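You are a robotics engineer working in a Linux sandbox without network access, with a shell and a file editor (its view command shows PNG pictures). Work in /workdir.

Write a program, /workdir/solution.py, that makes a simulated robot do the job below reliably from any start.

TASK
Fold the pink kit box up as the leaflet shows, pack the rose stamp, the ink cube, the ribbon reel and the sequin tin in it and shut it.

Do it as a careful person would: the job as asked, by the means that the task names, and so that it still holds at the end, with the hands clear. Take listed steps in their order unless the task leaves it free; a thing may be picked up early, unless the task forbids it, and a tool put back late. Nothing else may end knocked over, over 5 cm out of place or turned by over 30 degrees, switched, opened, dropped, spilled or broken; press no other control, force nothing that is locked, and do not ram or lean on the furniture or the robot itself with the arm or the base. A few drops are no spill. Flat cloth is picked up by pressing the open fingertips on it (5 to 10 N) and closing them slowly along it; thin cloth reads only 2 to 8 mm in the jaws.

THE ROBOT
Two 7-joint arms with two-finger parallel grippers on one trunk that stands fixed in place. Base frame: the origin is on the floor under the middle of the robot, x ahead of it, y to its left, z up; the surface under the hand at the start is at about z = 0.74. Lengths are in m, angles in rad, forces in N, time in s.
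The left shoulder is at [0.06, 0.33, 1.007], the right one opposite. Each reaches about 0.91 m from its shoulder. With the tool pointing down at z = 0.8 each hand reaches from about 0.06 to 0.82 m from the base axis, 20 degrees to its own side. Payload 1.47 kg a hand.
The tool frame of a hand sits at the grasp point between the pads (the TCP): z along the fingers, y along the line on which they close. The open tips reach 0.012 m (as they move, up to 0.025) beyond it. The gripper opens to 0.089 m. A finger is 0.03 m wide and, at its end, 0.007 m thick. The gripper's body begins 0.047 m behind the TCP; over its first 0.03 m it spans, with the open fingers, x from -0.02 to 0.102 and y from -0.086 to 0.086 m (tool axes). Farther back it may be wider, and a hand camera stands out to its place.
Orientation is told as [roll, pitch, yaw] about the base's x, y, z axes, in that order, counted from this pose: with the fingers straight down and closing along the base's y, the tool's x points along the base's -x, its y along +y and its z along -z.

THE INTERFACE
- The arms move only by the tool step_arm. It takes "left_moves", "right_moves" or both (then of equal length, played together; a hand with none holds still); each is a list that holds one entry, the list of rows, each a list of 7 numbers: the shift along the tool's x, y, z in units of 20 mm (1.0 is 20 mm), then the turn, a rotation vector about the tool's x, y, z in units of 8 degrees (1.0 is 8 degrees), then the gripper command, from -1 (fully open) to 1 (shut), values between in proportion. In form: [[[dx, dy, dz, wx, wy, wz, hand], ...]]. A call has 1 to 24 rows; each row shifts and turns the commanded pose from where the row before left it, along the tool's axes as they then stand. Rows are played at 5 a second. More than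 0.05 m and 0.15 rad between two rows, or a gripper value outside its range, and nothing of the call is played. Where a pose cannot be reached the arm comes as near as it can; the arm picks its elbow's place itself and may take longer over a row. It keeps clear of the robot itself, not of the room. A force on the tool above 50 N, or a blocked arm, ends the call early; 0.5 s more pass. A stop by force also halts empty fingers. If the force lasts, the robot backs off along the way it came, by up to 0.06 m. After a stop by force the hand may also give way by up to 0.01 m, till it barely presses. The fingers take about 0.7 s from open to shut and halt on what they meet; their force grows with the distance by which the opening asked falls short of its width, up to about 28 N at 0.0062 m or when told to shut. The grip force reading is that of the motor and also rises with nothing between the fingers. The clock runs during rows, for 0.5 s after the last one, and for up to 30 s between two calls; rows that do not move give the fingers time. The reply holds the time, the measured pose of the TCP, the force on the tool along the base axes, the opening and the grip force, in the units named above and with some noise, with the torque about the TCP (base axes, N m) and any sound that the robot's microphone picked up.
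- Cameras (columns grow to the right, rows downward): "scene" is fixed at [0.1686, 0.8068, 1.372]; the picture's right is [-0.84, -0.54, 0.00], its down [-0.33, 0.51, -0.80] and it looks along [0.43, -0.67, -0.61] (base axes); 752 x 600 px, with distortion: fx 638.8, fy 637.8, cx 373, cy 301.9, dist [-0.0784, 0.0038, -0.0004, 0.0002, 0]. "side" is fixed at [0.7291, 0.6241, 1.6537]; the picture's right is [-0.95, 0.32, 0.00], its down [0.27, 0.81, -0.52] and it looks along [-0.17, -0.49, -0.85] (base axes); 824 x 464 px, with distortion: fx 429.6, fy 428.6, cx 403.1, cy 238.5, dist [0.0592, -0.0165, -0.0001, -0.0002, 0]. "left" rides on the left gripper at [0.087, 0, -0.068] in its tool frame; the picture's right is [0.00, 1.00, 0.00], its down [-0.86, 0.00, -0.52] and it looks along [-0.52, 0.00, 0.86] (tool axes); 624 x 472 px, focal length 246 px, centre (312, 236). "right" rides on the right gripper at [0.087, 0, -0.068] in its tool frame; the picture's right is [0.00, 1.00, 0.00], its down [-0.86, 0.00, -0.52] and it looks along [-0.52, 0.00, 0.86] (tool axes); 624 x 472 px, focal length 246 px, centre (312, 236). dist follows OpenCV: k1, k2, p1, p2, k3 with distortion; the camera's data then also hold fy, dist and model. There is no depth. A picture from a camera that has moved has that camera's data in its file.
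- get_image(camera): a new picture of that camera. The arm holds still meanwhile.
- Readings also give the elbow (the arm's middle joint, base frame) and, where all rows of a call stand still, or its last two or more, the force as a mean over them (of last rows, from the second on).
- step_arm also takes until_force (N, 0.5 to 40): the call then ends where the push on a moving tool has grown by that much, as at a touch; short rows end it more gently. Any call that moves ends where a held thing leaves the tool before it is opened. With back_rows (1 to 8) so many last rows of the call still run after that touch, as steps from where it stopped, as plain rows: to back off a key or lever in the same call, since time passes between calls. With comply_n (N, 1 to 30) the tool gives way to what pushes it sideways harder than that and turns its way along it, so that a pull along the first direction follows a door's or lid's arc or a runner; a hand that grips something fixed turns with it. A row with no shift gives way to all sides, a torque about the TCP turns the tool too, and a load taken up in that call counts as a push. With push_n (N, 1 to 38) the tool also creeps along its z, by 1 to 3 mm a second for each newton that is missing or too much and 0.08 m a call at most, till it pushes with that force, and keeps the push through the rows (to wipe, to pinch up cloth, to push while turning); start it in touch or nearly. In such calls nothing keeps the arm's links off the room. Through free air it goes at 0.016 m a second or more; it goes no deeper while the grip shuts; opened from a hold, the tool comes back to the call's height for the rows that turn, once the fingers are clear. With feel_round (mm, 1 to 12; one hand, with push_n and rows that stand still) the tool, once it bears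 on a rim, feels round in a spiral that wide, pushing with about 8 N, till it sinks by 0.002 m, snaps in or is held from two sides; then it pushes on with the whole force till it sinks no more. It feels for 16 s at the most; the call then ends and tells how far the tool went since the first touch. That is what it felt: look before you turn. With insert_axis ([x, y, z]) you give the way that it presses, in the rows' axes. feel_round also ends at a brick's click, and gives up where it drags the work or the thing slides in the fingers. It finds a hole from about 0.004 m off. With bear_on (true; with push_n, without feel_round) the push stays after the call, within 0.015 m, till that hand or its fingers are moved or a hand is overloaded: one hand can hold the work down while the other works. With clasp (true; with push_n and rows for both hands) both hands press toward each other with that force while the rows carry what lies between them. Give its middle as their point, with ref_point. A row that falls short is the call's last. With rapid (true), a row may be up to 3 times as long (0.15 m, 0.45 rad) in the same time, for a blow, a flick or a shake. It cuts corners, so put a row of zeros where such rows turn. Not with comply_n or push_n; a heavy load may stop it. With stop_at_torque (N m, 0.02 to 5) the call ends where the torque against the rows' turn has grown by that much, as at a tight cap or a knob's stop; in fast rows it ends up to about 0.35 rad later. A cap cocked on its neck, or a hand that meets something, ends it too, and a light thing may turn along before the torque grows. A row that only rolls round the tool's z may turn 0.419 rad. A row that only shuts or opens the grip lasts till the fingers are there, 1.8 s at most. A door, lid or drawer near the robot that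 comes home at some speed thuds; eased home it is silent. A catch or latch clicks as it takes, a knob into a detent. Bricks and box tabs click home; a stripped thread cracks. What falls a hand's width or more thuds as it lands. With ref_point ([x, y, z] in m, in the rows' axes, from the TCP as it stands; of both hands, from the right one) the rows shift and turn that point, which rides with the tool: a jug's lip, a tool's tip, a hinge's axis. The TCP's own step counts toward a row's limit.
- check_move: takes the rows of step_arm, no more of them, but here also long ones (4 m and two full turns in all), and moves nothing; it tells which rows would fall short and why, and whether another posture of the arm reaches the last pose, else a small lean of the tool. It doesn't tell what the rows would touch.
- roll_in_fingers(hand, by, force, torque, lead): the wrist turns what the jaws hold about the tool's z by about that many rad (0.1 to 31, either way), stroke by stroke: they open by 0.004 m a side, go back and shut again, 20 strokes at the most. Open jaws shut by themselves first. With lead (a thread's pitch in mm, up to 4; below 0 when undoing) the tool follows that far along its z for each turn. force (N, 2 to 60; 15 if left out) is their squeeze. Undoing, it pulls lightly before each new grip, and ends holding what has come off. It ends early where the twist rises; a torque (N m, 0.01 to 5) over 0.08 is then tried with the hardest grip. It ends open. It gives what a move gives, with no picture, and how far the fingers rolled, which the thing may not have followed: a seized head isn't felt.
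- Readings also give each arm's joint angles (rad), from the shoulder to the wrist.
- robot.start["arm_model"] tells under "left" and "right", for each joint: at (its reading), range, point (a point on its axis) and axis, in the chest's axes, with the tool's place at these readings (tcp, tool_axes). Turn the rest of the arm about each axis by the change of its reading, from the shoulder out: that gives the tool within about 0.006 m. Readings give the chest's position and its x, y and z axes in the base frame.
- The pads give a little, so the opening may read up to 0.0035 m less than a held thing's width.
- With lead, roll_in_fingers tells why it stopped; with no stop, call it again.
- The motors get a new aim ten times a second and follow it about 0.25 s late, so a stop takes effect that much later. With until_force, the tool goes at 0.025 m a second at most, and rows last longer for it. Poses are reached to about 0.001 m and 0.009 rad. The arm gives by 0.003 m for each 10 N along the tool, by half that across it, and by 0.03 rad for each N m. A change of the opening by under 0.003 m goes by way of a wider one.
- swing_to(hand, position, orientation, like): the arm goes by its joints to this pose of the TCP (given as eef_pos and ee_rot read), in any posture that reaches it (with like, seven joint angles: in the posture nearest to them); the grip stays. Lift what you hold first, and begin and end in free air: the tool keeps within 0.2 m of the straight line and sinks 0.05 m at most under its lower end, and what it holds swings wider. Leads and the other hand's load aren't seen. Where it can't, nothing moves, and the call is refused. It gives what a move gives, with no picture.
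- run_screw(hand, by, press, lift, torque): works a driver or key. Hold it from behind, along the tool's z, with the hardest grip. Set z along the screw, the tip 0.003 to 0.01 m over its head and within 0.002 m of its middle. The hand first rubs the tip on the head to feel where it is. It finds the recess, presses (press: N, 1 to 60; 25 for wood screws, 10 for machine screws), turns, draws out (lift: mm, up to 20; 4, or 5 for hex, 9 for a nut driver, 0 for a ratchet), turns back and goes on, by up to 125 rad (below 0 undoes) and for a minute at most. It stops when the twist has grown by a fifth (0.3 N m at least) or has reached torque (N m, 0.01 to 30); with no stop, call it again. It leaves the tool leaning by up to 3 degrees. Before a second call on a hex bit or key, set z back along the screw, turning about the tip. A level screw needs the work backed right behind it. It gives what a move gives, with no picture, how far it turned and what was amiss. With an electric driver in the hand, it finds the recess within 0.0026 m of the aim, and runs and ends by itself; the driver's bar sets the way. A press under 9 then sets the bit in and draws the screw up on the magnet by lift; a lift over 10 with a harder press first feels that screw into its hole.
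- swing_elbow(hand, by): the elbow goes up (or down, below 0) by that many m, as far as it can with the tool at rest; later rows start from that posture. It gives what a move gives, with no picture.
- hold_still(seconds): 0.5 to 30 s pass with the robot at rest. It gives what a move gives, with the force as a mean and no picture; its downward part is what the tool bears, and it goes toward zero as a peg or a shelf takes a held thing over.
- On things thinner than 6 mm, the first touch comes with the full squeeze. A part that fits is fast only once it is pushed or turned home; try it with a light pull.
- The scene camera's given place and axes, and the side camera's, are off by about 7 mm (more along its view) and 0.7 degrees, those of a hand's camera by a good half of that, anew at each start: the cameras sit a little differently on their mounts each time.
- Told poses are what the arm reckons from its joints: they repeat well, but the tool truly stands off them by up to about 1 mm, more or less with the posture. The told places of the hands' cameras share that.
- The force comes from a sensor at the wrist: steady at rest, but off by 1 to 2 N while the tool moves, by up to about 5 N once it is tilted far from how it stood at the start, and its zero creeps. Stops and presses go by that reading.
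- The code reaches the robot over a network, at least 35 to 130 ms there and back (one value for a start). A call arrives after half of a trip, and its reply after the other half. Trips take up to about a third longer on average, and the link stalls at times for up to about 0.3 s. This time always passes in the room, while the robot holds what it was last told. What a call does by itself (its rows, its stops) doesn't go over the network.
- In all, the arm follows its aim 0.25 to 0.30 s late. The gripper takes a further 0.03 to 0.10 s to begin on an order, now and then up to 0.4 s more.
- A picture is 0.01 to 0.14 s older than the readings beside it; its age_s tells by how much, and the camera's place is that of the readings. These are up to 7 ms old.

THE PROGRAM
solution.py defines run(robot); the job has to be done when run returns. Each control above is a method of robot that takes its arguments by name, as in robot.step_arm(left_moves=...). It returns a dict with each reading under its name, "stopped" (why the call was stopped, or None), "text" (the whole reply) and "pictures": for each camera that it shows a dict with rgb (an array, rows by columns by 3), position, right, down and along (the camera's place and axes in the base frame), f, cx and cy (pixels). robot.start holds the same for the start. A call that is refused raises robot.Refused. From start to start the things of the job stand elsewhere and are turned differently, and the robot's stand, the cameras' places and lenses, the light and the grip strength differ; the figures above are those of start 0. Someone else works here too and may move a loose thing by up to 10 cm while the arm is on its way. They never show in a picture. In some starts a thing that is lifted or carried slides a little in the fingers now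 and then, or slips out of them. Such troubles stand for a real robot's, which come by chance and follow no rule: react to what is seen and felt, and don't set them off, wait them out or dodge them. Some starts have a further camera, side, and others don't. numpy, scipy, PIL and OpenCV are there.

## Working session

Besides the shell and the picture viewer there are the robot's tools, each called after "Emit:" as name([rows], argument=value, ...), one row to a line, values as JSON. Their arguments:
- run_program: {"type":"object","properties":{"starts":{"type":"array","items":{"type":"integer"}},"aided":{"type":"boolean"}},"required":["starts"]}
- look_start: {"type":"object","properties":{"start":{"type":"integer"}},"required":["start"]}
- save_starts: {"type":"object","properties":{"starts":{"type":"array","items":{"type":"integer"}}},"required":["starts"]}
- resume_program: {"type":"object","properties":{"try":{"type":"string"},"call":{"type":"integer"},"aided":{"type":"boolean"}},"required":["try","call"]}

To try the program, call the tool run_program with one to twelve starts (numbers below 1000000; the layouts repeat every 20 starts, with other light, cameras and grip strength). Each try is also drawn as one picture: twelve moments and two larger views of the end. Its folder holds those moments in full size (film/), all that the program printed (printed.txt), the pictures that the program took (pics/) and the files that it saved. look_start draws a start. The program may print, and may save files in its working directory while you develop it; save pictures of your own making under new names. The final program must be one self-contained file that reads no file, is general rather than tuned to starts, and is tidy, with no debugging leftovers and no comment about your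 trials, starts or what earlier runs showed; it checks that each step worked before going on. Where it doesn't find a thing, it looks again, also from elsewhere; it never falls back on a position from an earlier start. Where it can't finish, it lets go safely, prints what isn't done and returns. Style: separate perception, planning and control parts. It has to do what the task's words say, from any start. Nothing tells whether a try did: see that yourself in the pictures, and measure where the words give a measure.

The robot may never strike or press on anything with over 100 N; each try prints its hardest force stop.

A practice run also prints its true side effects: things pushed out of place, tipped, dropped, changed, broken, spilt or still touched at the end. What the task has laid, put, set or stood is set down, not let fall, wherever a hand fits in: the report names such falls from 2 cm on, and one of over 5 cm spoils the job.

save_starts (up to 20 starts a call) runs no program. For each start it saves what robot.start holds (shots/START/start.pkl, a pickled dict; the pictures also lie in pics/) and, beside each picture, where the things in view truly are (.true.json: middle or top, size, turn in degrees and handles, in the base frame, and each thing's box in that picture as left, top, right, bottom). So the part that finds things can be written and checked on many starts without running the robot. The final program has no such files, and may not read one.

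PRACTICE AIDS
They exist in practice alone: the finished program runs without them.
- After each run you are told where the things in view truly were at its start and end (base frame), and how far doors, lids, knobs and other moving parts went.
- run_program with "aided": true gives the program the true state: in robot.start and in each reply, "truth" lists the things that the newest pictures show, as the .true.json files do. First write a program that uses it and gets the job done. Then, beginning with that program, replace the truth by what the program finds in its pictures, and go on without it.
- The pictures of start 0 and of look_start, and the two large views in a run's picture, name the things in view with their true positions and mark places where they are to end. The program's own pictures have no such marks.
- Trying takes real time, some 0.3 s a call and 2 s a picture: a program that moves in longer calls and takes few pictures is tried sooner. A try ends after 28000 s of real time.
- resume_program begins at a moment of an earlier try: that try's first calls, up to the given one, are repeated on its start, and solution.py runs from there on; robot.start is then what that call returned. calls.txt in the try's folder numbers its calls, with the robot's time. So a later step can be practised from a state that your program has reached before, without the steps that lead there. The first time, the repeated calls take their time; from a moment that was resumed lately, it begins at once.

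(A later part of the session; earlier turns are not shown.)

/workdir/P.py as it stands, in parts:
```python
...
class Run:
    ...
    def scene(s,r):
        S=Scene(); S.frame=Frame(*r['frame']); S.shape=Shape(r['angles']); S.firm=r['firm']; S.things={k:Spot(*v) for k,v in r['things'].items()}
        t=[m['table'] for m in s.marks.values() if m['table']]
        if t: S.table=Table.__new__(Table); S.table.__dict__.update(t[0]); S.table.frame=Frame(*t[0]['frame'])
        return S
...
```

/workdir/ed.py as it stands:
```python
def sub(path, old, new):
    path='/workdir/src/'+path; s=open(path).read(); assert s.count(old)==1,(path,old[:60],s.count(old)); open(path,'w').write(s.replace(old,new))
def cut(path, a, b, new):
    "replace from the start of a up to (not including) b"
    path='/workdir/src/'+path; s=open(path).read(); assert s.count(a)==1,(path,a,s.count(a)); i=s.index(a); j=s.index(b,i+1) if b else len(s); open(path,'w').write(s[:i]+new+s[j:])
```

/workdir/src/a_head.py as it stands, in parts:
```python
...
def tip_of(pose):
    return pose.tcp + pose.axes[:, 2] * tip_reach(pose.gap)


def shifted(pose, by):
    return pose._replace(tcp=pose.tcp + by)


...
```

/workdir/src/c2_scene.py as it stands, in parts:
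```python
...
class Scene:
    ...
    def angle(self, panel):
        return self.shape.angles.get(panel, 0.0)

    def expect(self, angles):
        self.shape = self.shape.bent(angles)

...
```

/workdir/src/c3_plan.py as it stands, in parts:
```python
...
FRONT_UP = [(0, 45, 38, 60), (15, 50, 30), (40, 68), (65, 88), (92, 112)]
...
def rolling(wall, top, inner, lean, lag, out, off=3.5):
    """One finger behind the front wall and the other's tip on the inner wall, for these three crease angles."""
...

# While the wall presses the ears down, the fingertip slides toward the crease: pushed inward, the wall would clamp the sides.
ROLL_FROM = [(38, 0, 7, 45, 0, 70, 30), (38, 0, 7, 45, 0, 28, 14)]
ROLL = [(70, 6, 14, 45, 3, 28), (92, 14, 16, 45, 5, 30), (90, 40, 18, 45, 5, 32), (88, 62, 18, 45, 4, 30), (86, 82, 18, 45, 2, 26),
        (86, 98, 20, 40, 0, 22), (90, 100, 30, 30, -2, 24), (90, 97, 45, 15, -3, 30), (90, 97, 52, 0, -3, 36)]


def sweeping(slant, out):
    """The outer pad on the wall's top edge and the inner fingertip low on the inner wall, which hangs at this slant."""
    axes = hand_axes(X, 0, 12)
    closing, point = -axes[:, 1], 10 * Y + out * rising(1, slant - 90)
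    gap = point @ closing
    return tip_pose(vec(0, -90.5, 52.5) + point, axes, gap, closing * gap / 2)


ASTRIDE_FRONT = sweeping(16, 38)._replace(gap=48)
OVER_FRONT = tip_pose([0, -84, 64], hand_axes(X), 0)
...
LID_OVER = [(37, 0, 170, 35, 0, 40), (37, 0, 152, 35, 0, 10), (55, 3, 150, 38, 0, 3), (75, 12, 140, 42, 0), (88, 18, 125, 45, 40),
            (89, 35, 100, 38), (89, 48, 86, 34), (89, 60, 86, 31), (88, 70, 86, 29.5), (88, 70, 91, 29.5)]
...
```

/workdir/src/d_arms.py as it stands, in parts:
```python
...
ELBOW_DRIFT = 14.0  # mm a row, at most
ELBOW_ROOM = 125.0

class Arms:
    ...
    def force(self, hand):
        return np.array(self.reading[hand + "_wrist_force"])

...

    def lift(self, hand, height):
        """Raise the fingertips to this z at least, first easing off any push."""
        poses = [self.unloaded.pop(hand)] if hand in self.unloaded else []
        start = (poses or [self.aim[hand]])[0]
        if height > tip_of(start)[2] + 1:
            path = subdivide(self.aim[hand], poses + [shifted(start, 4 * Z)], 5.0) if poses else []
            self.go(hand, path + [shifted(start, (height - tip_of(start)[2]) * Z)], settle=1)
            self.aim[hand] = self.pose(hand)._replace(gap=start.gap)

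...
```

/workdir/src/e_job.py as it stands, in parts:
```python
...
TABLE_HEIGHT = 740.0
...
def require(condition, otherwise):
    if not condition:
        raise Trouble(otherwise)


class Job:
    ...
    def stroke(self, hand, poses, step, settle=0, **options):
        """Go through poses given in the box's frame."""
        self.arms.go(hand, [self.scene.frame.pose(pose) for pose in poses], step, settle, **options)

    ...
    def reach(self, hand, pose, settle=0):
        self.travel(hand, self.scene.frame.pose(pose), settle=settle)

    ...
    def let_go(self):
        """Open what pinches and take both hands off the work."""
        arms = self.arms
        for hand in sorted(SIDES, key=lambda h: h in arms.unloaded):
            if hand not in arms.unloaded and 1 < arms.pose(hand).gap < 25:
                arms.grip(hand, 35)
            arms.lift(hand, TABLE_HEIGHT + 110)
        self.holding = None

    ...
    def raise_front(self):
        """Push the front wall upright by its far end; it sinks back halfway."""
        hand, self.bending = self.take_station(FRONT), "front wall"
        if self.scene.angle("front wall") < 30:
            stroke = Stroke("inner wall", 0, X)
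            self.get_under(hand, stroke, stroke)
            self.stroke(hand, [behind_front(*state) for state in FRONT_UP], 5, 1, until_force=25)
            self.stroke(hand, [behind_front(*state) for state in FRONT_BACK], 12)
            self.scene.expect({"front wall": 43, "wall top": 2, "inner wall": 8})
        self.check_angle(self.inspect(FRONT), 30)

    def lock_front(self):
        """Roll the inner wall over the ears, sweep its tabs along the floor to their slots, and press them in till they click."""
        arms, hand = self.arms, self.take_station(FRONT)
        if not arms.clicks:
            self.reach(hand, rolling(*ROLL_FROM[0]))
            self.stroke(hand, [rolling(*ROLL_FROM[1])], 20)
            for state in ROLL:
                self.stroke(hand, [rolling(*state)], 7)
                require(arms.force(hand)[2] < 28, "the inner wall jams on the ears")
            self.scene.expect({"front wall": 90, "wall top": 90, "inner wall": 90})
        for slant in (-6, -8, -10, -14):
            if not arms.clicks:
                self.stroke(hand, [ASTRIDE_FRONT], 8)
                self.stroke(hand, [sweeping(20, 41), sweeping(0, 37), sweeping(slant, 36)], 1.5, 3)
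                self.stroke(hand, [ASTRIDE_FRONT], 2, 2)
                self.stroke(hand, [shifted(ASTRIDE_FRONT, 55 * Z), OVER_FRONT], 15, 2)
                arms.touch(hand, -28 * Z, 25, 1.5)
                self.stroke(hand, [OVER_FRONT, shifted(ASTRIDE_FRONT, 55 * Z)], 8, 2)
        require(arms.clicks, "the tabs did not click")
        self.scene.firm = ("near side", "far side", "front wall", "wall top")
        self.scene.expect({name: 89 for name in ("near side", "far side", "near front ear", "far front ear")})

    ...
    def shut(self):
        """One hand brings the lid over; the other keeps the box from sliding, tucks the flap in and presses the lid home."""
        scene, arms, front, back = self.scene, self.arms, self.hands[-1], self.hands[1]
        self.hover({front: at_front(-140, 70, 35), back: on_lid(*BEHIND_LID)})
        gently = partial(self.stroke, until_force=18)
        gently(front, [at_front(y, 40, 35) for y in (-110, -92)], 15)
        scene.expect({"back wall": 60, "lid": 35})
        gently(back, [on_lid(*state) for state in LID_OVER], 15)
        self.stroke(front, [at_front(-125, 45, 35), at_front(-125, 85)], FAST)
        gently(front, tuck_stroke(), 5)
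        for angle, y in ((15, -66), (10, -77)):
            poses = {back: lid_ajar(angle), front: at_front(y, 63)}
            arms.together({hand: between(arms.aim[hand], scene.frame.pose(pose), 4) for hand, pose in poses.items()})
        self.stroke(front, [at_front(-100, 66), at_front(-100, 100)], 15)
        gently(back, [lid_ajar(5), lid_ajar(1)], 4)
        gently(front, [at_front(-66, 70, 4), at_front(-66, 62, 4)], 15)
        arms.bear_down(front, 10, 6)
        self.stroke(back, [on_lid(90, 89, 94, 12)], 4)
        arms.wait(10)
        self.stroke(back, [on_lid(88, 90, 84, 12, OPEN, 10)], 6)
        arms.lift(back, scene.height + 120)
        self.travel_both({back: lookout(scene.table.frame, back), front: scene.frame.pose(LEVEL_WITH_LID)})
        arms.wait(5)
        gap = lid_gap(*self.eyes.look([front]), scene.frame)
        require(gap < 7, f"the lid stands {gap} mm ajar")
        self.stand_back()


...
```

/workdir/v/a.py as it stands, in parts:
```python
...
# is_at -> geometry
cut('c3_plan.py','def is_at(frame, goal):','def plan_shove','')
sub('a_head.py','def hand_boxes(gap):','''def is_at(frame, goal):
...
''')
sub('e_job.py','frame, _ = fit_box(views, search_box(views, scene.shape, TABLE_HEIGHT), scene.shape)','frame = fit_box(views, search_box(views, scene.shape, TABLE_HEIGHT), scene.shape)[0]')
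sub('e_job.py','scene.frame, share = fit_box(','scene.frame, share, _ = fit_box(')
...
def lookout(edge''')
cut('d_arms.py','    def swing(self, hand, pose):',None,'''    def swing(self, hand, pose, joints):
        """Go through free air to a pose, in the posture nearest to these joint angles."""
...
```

```bash
cd /workdir && cat > v/e.py <<'E'
from ed import *
cut('c3_plan.py','# While the wall presses the ears down','def sweeping','''# While the wall presses the ears down, the fingertip slides toward the crease: pushed inward, the wall would clamp the sides.
ROLL = [rolling(*state) for state in [
    (38, 0, 7, 45, 0, 70, 30), (38, 0, 7, 45, 0, 28, 14), (70, 6, 14, 45, 3, 28), (92, 14, 16, 45, 5, 30), (90, 40, 18, 45, 5, 32),
    (88, 62, 18, 45, 4, 30), (86, 82, 18, 45, 2, 26), (86, 98, 20, 40, 0, 22), (90, 100, 30, 30, -2, 24), (90, 97, 45, 15, -3, 30),
    (90, 97, 52, 0, -3, 36)]]
ROLL_AGAIN = [shifted(ROLL[5], -65 * Y), *ROLL[5:]]  # for a wall that has sprung back or still stands


''')
cut('e_job.py','''        if not arms.clicks:
            self.reach(hand, rolling(''','''                self.stroke(hand, [ASTRIDE_FRONT], 8)''','''        for slant in SLANTS:
            if not arms.clicks:
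                self.roll_inner_wall(hand)
''')
sub('e_job.py','''    def lock_front(self):
''','''    def roll_inner_wall(self, hand):
        start, *poses = ROLL if self.scene.angle("wall top") < 30 else ROLL_AGAIN
        self.reach(hand, start)
        for pose in poses:
            self.stroke(hand, [pose], 7)
            require(self.arms.force(hand)[2] < 28, "the inner wall jams on the ears")
        self.scene.expect({"front wall": 90, "wall top": 90, "inner wall": 90})

    def lock_front(self):
''')
sub('e_job.py','self.stroke(hand, [OVER_FRONT, shifted(ASTRIDE_FRONT, 55 * Z)], 8, 2)','self.stroke(hand, [OVER_FRONT], 8)')
sub('c3_plan.py','ASTRIDE_FRONT = ','SLANTS = (-10, -14, -18)\nASTRIDE_FRONT = ')
import re
for f in ('d_arms.py','e_job.py'):
    s=open('/workdir/src/'+f).read(); open('/workdir/src/'+f,'w').write(s.replace('in_air','elbows_in'))
sub('e_job.py','for state in FRONT_UP], 5, 1, until_force=25)','for state in FRONT_UP], 5, 1, until_force=25, elbows_in=True)')
sub('e_job.py','for state in LID_OVER], 15)','for state in LID_OVER], 15, elbows_in=True)')
sub('d_arms.py','(height - tip_of(start)[2]) * Z)], settle=1)','(height - tip_of(start)[2]) * Z)], settle=1, **options)')
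sub('d_arms.py','def lift(self, hand, height):','def lift(self, hand, height, **options):')
sub('e_job.py','arms.lift(hand, TABLE_HEIGHT + 110)','arms.lift(hand, TABLE_HEIGHT + 110, elbows_in=hand not in arms.unloaded)')
sub('d_arms.py','ELBOW_ROOM = 125.0','ELBOW_ROOM = 130.0')
E
./py v/e.py; ./lg 059_start88 14 17 | sed -E 's/ F[-0-9.,]+//' | grep -v -E "SPOT [0-9]+ (ink|seq)" | cut -c1-110 | sed -n '1,34p;48,66p'
```

```text
STEP 14 pack the rose stamp call 330 t 653
SPOT 334 rose stamp 704.5,-247.5 err -3.5,0.5 -8
 335 move_thing r 315.9,-181.3,38.0 g66.0/0  
 336 move_thing r 315.6,-180.9,9.2 g66.0/0  
 337 grip r 315.6,-181.1,5.8 g43.9/23  
 338 carry r 134.0,-181.2,23.8 g0.0/14  
  [338] stopped in row 14 (right hand): the held thing left the tool; the commanded pose is now the measured o
 339 grip r 134.3,-181.4,23.6 g8.0/0  
PRINT 339 Could not pack the rose stamp: stopped in row 14 (right hand): the held thing left the tool; the com
 340 grip r 134.3,-181.4,24.0 g34.7/0  
F359 q0.99 err -0.1,1.7,0.5 
SPOT 359 rose stamp 592.0,-249.0 err 0.0,-1.0 -0
SPOT 359 ribbon reel 423.0,-425.0 err -1.0,-1.0 0
SPOT 363 rose stamp 642.5,-302.5 err -1.5,-2.5 9
SPOT 366 rose stamp 643.0,-301.5 err -1.0,-1.5 -8
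SPOT 369 rose stamp 641.5,-300.5 err -2.5,-0.5 -8
 370 move_thing r 251.1,-235.4,35.9 g66.5/0  
 371 move_thing r 251.4,-235.7,8.0 g66.5/0  
 372 grip r 251.4,-235.6,4.4 g44.4/23  
 373 carry r 132.1,-235.5,23.7 g43.9/23  
 374 carry r 33.4,-134.2,55.2 g0.0/19  
  [374] stopped in row 15 (right hand): the held thing left the tool; the commanded pose is now the measured o
 375 grip r 32.3,-135.1,53.2 g8.0/0  
PRINT 375 Could not pack the rose stamp: stopped in row 15 (right hand): the held thing left the tool; the com
 376 grip r 32.3,-135.1,53.6 g34.7/0  
F395 q0.99 err -0.2,1.9,0.4 
SPOT 395 rose stamp no
SPOT 395 rose stamp 427.5,-249.0 err -0.5,-2.0 1
SPOT 395 ribbon reel 423.5,-424.5 err -0.5,-0.5 0
SPOT 399 rose stamp 425.5,-249.0 err -2.5,-2.0 7
 400 move_thing r 34.9,-187.6,36.9 g65.5/0  
 401 move_thing r 35.5,-187.7,8.7 g65.5/0  
 402 grip r 35.3,-187.7,4.8 g43.9/23  
 403 carry r 33.1,-27.9,23.9 g43.9/22  
 425 carry l -39.6,35.5,25.9 g34.0/23  
 426 touch l -39.8,35.5,19.0 g34.0/23  
 427 touch l -39.4,35.3,7.8 g34.0/23  
 428 grip l -39.3,35.3,8.6 g42.3/0  
STEP 16 pack the ribbon reel call 430 t 832
SPOT 436 ribbon reel 422.0,-424.5 err -2.0,-0.5 0
 437 move_thing r 30.0,-360.2,37.1 g72.5/0  
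 438 move_thing r 30.6,-360.5,9.5 g72.5/0  
 439 grip r 30.5,-360.5,4.5 g49.9/23  
 440 carry r -41.3,-22.1,26.1 g49.9/23  
F442 q0.57 err -1.0,-1.6,0.5 
F442 q0.57 err -1.0,-1.6,0.5 
 443 touch r -41.0,-21.8,17.4 g49.9/23  
 444 touch r -41.0,-22.1,7.3 g49.9/23  
 445 grip r -41.1,-22.1,8.6 g57.5/0  
PRINT 445 Could not pack the ribbon reel: the box is not in sight
F468 q0.99 err -0.1,2.2,0.4 
SPOT 468 rose stamp 428.5,-94.8 err -0.5,-0.8 3
SPOT 468 ribbon reel no
```

```bash
cd /workdir && ls && wc -l src/*.py
```

```text
P.py
e1.py
e2.py
e3.py
ed.py
lg
lib0.py
mk.py
mk.sh
pics
py
runs
s1.py
shots
solution.py
src
start0
summ.py
t1.py
t2.py
t3.py
t4.py
t5.py
t6.py
t7.py
t8.py
t9.py
tj.py
v
vz.py
x1.py
  162 src/a_head.py
  140 src/b_model.py
  207 src/c1_view.py
  181 src/c2_scene.py
  395 src/c3_plan.py
  139 src/d_arms.py
  430 src/e_job.py
   86 src/z_dbg.py
 1740 total
```

```bash
cd /workdir && cat src/e_job.py
```

```text
class Eyes:
    """Takes the pictures."""

    def __init__(self, robot, arms):
        self.robot, self.arms = robot, arms
        self.gains = {camera: white_balance(picture) for camera, picture in robot.start["pictures"].items()}
        self.mounts = {camera: np.zeros(6) for camera in self.gains}

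    def look(self, cameras=SIDES):
        hands = {hand: self.arms.pose(hand) for hand in SIDES}
        return [View(camera, self.robot.get_image(camera=camera)["pictures"][camera], self.gains[camera], self.mounts[camera], hands)
                for camera in cameras]


# =============================================================================
# Control: the job
# =============================================================================

TABLE_HEIGHT = 740.0
TRIES = 8
SURVEY = [(215, 100, 90), (215, 170, -30), (215, 170, -150)]
SWEEP = [(320, 230, -150), (320, 230, -30), (320, 230, 90)]


def require(condition, otherwise):
    if not condition:
        raise Trouble(otherwise)


class Job:
    """Each step checks its result and raises Trouble if it failed; it can then be called again."""

    def __init__(self, robot):
        self.arms = Arms(robot)
        self.eyes = Eyes(robot, self.arms)
        self.scene = Scene()
        self.goal = self.holding = self.bending = None

    def steps(self):
        return [("find the box and the things", self.survey),
                ("bring the blank to the table's edge", self.place_blank),
                *[(f"fold the {name} up", partial(self.fold, name)) for name in ("far side", "near side")],
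                *[(f"fold the {ACROSS[side]} {ALONG[station.end]} ear in", partial(self.fold_ear, station, side))
                  for station in (BACK_EARS, FRONT_EARS) for side in (station.end, -station.end)],
                ("raise the front wall", self.raise_front),
                ("roll the inner wall over and lock it", self.lock_front),
                *[(f"fold the lid's {name} in", partial(self.fold, name)) for name in ("far wing", "near wing", "flap")],
                ("raise the back wall", self.raise_back),
                *[(f"pack the {name}", partial(self.pack, name)) for name in KINDS],
                ("see all four things in the box", self.check_packed),
                ("shut the lid", self.shut)]

    # ---- moving and looking -------------------------------------------------

    @property
    def hands(self):
        return {side * self.scene.frame.lid_side: hand for hand, side in SIDES.items()}

    def stroke(self, hand, poses, step, settle=0, **options):
        """Go through poses given in the box's frame."""
        self.arms.go(hand, [self.scene.frame.pose(pose) for pose in poses], step, settle, **options)

    def travel(self, hand, pose, cruise=70, settle=2):
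        """Take an empty hand up, over and down to a pose."""
        route = plan_route(self.scene, hand, self.arms.aim[hand], pose, cruise)
        slowing = [shifted(pose, 12 * Z)] * int(route[-1].tcp[2] > pose.tcp[2] + 20)
        self.arms.go(hand, route + slowing + [pose], settle=settle, elbows_in=True)

    def reach(self, hand, pose, settle=0):
        self.travel(hand, self.scene.frame.pose(pose), settle=settle)

    def travel_both(self, poses, cruise=70):
        """Move both hands, first the one that makes room for the other."""
        self.release()
        for hand in sorted(poses, key=lambda h: SIDES[h] * (self.arms.aim[h].tcp - poses[h].tcp)[1]):
            self.travel(hand, poses[hand], cruise)

    def release(self):
        for hand in list(self.arms.unloaded):
            self.arms.lift(hand, self.scene.height + 100)
        self.holding = None

    def stand_back(self):
        self.travel_both({hand: lookout(self.scene.table.frame, hand) for hand in SIDES})

    def look_around(self, edge, places):
        views = []
        for place in places:
            poses = {hand: wrist_turn(hand, self.arms.aim[hand], lookout(edge, hand, *place)) for hand in SIDES}
            self.arms.together(poses, settle=3, elbows_in=True)
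            views += self.eyes.look()
        return views

    def look_at_box(self):
        views = self.eyes.look()
        require(self.scene.track_box(views), "the box is not in sight")
        return views

    def search(self):
        """Find the box and the things anew, from all round."""
        self.stand_back()
        views = self.look_around(self.scene.table.frame, SWEEP)
        if self.scene.track_box(views) and self.bending:
            self.scene.measure(views, self.bending)
        for name in KINDS:
            if not self.scene.spot(views, name, 170):
                self.scene.spot(views, name)

    def let_go(self):
        """Open what pinches and take both hands off the work."""
        arms = self.arms
        for hand in sorted(SIDES, key=lambda h: h in arms.unloaded):
            if hand not in arms.unloaded and 1 < arms.pose(hand).gap < 25:
                arms.grip(hand, 35)
            arms.lift(hand, TABLE_HEIGHT + 110, elbows_in=hand not in arms.unloaded)
        self.holding = None

    # ---- getting ready ------------------------------------------------------

    def survey(self):
        """Map the table, feel its height, and true the hands' cameras on the flat blank."""
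        scene, arms = self.scene, self.arms
        views = self.eyes.look()
        edge = find_table_edge(views + self.eyes.look(["scene"]), TABLE_HEIGHT)
        for hand in SIDES:
            pose = lookout(edge, hand, 215, 190)
            arms.swing(hand, pose, elbow_up(hand, pose))
        views += self.look_around(edge, SURVEY + SWEEP)
        frame = fit_box(views, search_box(views, scene.shape, TABLE_HEIGHT), scene.shape)[0]
        hand = "right" if frame.lid_side > 0 else "left"
        arms.go(hand, [frame.pose(tip_pose([-30, -40, z], hand_axes(-Y), 0)) for z in (100, 20)], settle=2)
        require(arms.touch(hand, -35 * Z, 3), "the table is not felt")
        frame.origin[2] = tip_of(arms.pose(hand))[2] - CARD
        arms.lift(hand, frame.origin[2] + 100)
        scene.frame, share, _ = fit_box(views, frame, scene.shape, mounts=[self.eyes.mounts[hand] for hand in SIDES])
        require(share > 0.75, "the flat box is not in sight")
        for name in KINDS:
            require(scene.spot(views, name) or scene.spot(self.eyes.look(["scene"]), name), f"the {name} is not in sight")
        places = np.array([spot.place for spot in scene.things.values()])
        scene.table = Table(views, scene.height, scene.frame.to_base(scene.shape.surface(8)), places)
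        arms.table_ends = scene.table.ends
        self.goal = plan_work_place(scene)

    def place_blank(self):
        scene = self.scene
        for _ in range(8):
            self.travel_both({hand: lookout(scene.table.frame, hand, 230, 170) for hand in SIDES})
            views = self.look_at_box()
            for name in KINDS:
                scene.spot(views, name, 140)
            zone = room_needed(scene.frame, self.goal)
            if names := in_the_way(scene, zone):
                self.move_thing(names[0], lambda grasp: plan_aside(scene, grasp, zone))
            elif is_at(scene.frame, self.goal):
                return
            else:
                self.shove()
        raise Trouble("the blank does not come to its place")

    def shove(self):
        """Slide the blank with the fingertips on the table, as they would ride up on the card from any higher."""
        paths = plan_shove(self.scene, self.hands, self.goal)
        self.travel_both({hand: shifted(path[0], 45 * Z) for hand, path in paths.items()}, 45)
        before = self.scene.frame
        self.look_at_box()
        if is_at(self.scene.frame, before):
            paths = plan_shove(self.scene, self.hands, self.goal)
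            self.arms.together({hand: [shifted(path[0], 5 * Z)] for hand, path in paths.items()}, 10, 1)
            for hand, path in paths.items():
                over_table = self.arms.touch(hand, -10 * Z, 2.5, 1.0)
                level = self.arms.aim[hand].tcp[2] - path[0].tcp[2] - 0.3 if over_table else 0.3
                paths[hand] = [shifted(pose, level * Z) for pose in path]
            self.arms.together(paths)
            self.scene.frame = self.goal

    # ---- folding ------------------------------------------------------------

    def take_station(self, station):
        """Hold the box down with one hand and look at it with the other, which is returned."""
        worker, holder = self.hands[station.end], self.hands[-station.end]
        if self.holding != station.hold:
            self.hover({worker: look_pose(station), holder: hold_pose(station, 75)})
            self.stroke(holder, [hold_pose(station, z) for z in (75, 19, 7)], FAST)
            self.arms.bear_down(holder, station.hold.force, 4)
            self.holding = station.hold
        self.inspect(station)
        return worker

    def hover(self, poses):
        """Bring both hands to poses in the box's frame, following the box if it is found elsewhere."""
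        for _ in range(3):
            before = self.scene.frame
            aims = {hand: before.pose(pose) for hand, pose in poses.items()}
            self.travel_both(aims)
            if not self.scene.track_box(self.eyes.look()):
                self.stand_back()
                self.look_at_box()
                self.travel_both(aims)
            if is_at(self.scene.frame, before):
                return
        raise Trouble("the box does not stay in its place")

    def inspect(self, station):
        """Look at the box while it is held."""
        self.reach(self.hands[station.end], look_pose(station), settle=2)
        views = self.eyes.look()
        self.scene.follow_box(views)
        return views

    def get_under(self, hand, catch, stroke):
        """Prise up the edge of a panel that lies flat on the table, let it down, and scoop it up from beneath."""
        def offset():
            return self.scene.frame.to_local(self.arms.pose(hand).tcp) - catch.at(0, 0).tcp

        self.reach(hand, catch.at(0, 8, 6))
        require(self.arms.touch(hand, -12 * Z, 3, 1.0) and abs(level := offset()[2]) < 2.4, "the table is not felt beside the card")
        self.stroke(hand, [catch.at(0, beyond, level - 1) for beyond in (5, -5)], 5)
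        felt = (offset() @ catch.out) * catch.out
        self.stroke(hand, [shifted(pose, felt) for pose in catch.prise(level)], 10)
        self.stroke(hand, catch.let_down() + [stroke.at(0, 10, 4), stroke.at(0, 7, level + 0.5)], 15)
        self.stroke(hand, stroke.scoop(level + 0.5), 5)

    def check_angle(self, views, least):
        angle = self.scene.measure(views, self.bending)
        require(angle >= least, f"the {self.bending} is bent by only {angle:.0f} degrees")
        self.bending = None

    def fold(self, name):
        fold, angle = FOLDS[name], self.scene.angle(name)
        hand, self.bending = self.take_station(fold.station), name
        stroke = Stroke(name, fold.push_at, fold.station.camera)
        if angle > 30:
            self.reach(hand, stroke.behind(angle - 20, 12))
        elif fold.catch_at is None:
            self.reach(hand, stroke.at(0, 10, 4), settle=2)
            self.stroke(hand, stroke.scoop(-6), 5)
        else:
            self.get_under(hand, Stroke(name, fold.catch_at, fold.station.camera), stroke)
        self.stroke(hand, stroke.push_over(angle - 15 if angle > 30 else 40, fold.bend), 10, 1)
        self.arms.wait(fold.seconds)
        self.stroke(hand, stroke.let_back(fold.bend), 12)
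        self.scene.expect({name: fold.enough + 6})
        self.check_angle(self.inspect(fold.station), fold.enough)

    def fold_ear(self, station, side):
        hand, self.bending = self.take_station(station), f"{ACROSS[side]} {ALONG[station.end]} ear"
        start, push, back = ear_stroke(station.end, side)
        self.reach(hand, start)
        self.stroke(hand, push, 14, 4)
        self.stroke(hand, back, 25)
        self.scene.expect({self.bending: 85})
        self.check_angle(self.inspect(station), 72)

    def raise_front(self):
        """Push the front wall upright by its far end; it sinks back halfway."""
        hand, self.bending = self.take_station(FRONT), "front wall"
        if self.scene.angle("front wall") < 30:
            stroke = Stroke("inner wall", 0, X)
            self.get_under(hand, stroke, stroke)
            self.stroke(hand, [behind_front(*state) for state in FRONT_UP], 5, 1, until_force=25, elbows_in=True)
            self.stroke(hand, [behind_front(*state) for state in FRONT_BACK], 12)
            self.scene.expect({"front wall": 43, "wall top": 2, "inner wall": 8})
        self.check_angle(self.inspect(FRONT), 30)

    def roll_inner_wall(self, hand):
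        start, *poses = ROLL if self.scene.angle("wall top") < 30 else ROLL_AGAIN
        self.reach(hand, start)
        for pose in poses:
            self.stroke(hand, [pose], 7)
            require(self.arms.force(hand)[2] < 28, "the inner wall jams on the ears")
        self.scene.expect({"front wall": 90, "wall top": 90, "inner wall": 90})

    def lock_front(self):
        """Roll the inner wall over the ears, sweep its tabs along the floor to their slots, and press them in till they click."""
        arms, hand = self.arms, self.take_station(FRONT)
        for slant in SLANTS:
            if not arms.clicks:
                self.roll_inner_wall(hand)
                self.stroke(hand, [ASTRIDE_FRONT], 8)
                self.stroke(hand, [sweeping(20, 41), sweeping(0, 37), sweeping(slant, 36)], 1.5, 3)
                self.stroke(hand, [ASTRIDE_FRONT], 2, 2)
                self.stroke(hand, [shifted(ASTRIDE_FRONT, 55 * Z), OVER_FRONT], 15, 2)
                arms.touch(hand, -28 * Z, 25, 1.5)
                self.stroke(hand, [OVER_FRONT], 8)
        require(arms.clicks, "the tabs did not click")
        self.scene.firm = ("near side", "far side", "front wall", "wall top")
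        self.scene.expect({name: 89 for name in ("near side", "far side", "near front ear", "far front ear")})

    def raise_back(self):
        """Lift the lid by its flap till the back wall is upright, and let it sink back as far as it will."""
        scene, hand, self.bending = self.scene, self.take_station(BACK), "back wall"
        wall, flap = scene.angle("back wall"), scene.angle("flap")
        self.reach(hand, on_flap(wall, flap, 40, 60))
        self.stroke(hand, [on_flap(wall, flap, 40)], 15)
        require(0.8 < self.arms.grip(hand, 0) < 8, "the flap is not in the jaws")
        self.stroke(hand, [on_flap(a, flap) for a in np.linspace(wall, 92, 10)], 15, 1)
        self.arms.wait(10)
        self.stroke(hand, [on_flap(a, flap) for a in (80, 70, 60, 50)], 15)
        self.arms.grip(hand, 50)
        self.stroke(hand, [on_flap(50, flap, 50, 75)], FAST)
        scene.expect({"back wall": 37, "flap": 40})
        self.stand_back()
        self.check_angle(self.look_at_box(), 28)

    # ---- packing ------------------------------------------------------------

    def approach(self, name):
        """Bring the open hand over a thing till a close look confirms where it stands; returns the grasp."""
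        scene, period = self.scene, 360 / (KINDS[name].symmetry or 1)
        for _ in range(4):
            grasp = plan_grasp(scene, name)
            poses = {hand: lookout(scene.table.frame, hand) for hand in SIDES}
            poses[grasp.hand] = shifted(grasp.at(grasp.spot, grasp.width + Grasp.SLACK), 45 * Z)
            self.travel_both(poses, 50)
            require(scene.spot(self.eyes.look([grasp.hand]), name, 140), f"the {name} is not where it was")
            place, turned = scene.things[name].place, wrap(scene.things[name].yaw - grasp.spot.yaw, period)
            if np.linalg.norm(place - grasp.spot.place) < 8 and abs(turned) < 8:
                spot = Spot(place, grasp.spot.yaw + turned)
                return Grasp(name, grasp.hand, grasp.at(spot, grasp.width), spot)
        raise Trouble(f"the {name} does not stay in its place")

    def move_thing(self, name, choose_spot):
        """Pick a thing up, carry it low and set it down on the spot chosen for the grasp."""
        scene, arms, grasp = self.scene, self.arms, self.approach(name)
        hand, spot = grasp.hand, choose_spot(grasp)
        around = grasp.at(grasp.spot, grasp.width + Grasp.SLACK)
        arms.go(hand, [shifted(around, 28 * Z)], 10)
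        arms.go(hand, [around], 5, until_force=6)
        try:
            require(abs(arms.grip(hand, 0) - grasp.width) < 5, f"the {name} is not in the jaws")
            self.carry(grasp, spot)
            if scene.fits_inside(name, spot):
                self.look_at_box()
                spot = choose_spot(grasp)
                self.carry(grasp, spot)
            scene.things[name] = spot
        finally:
            self.set_down(grasp)
        arms.lift(hand, scene.height + 85)
        require(scene.spot(self.eyes.look([hand]), name, 100), f"the {name} is not where it was put")

    def carry(self, grasp, spot):
        route = plan_route(self.scene, grasp.hand, self.arms.aim[grasp.hand], grasp.at(spot, 0), 24, grasp)
        self.arms.go(grasp.hand, route, 22, 2, carrying=True)

    def set_down(self, grasp):
        """Lower what the hand holds till it stands, then open the jaws a little."""
        arms, hand = self.arms, grasp.hand
        if abs(arms.pose(hand).gap - grasp.width) < 5 and (height := arms.aim[hand].tcp[2] - grasp.pose.tcp[2]) > 2:
            if height < 14 or not arms.touch(hand, (12 - height) * Z, 4, 5.0):
                arms.touch(hand, -18 * Z, 3.5, 1.5)
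        arms.grip(hand, min(arms.pose(hand).gap + 8, OPEN))

    def pack(self, name):
        """Where the hand cannot get into the box with the grasp it has, the thing is first set down nearer."""
        scene = self.scene

        def choose_spot(within, grasp):
            return plan_slot(scene, grasp, within) or plan_aside(scene, grasp, scene.frame.to_base(scene.shape.surface(15)))

        for within in (14, np.inf):
            if not scene.fits_inside(name, scene.things[name]):
                self.move_thing(name, partial(choose_spot, within))
        require(scene.fits_inside(name, scene.things[name]), "it is not inside the box")

    def look_into_box(self):
        self.travel_both({self.hands[1]: lookout(self.scene.table.frame, self.hands[1]),
                          self.hands[-1]: self.scene.frame.pose(tip_pose([-70, -20, 130], hand_axes(X), OPEN))})
        return self.look_at_box()

    def check_packed(self):
        for name in KINDS:
            self.pack(name)
        views = self.look_into_box()
        for name in KINDS:
            require(self.scene.spot(views, name, 100) and self.scene.fits_inside(name, self.scene.things[name]), f"the {name} is not in it")

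    # ---- shutting -----------------------------------------------------------

    def shut(self):
        """One hand brings the lid over; the other keeps the box from sliding, tucks the flap in and presses the lid home."""
        scene, arms, front, back = self.scene, self.arms, self.hands[-1], self.hands[1]
        self.hover({front: at_front(-140, 70, 35), back: on_lid(*BEHIND_LID)})
        gently = partial(self.stroke, until_force=18)
        gently(front, [at_front(y, 40, 35) for y in (-110, -92)], 15)
        scene.expect({"back wall": 60, "lid": 35})
        gently(back, [on_lid(*state) for state in LID_OVER], 15, elbows_in=True)
        self.stroke(front, [at_front(-125, 45, 35), at_front(-125, 85)], FAST)
        gently(front, tuck_stroke(), 5)
        for angle, y in ((15, -66), (10, -77)):
            poses = {back: lid_ajar(angle), front: at_front(y, 63)}
            arms.together({hand: between(arms.aim[hand], scene.frame.pose(pose), 4) for hand, pose in poses.items()})
        self.stroke(front, [at_front(-100, 66), at_front(-100, 100)], 15)
        gently(back, [lid_ajar(5), lid_ajar(1)], 4)
        gently(front, [at_front(-66, 70, 4), at_front(-66, 62, 4)], 15)
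        arms.bear_down(front, 10, 6)
        self.stroke(back, [on_lid(90, 89, 94, 12)], 4)
        arms.wait(10)
        self.stroke(back, [on_lid(88, 90, 84, 12, OPEN, 10)], 6)
        arms.lift(back, scene.height + 120)
        self.travel_both({back: lookout(scene.table.frame, back), front: scene.frame.pose(LEVEL_WITH_LID)})
        arms.wait(5)
        gap = lid_gap(*self.eyes.look([front]), scene.frame)
        require(gap < 7, f"the lid stands {gap} mm ajar")
        self.stand_back()


def accomplish(job, what, step, failures):
    """Try a step a few times, letting go and looking round after each failure; tells whether it worked."""
    for attempt in range(TRIES):
        try:
            if attempt and job.scene.table:
                job.search()
            step()
            return True
        except failures as failure:
            print(f"Could not {what}: {failure}")
            with suppress(*failures):
                job.let_go()
    return False


def run(robot):
    job = Job(robot)
    steps = job.steps()
    for number, (what, step) in enumerate(steps):
        if not accomplish(job, what, step, (Trouble, robot.Refused)):
            print("Not done: " + "; ".join(what for what, _ in steps[number:]) + ".")
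            return
    print("The box is folded, packed and shut.")
```

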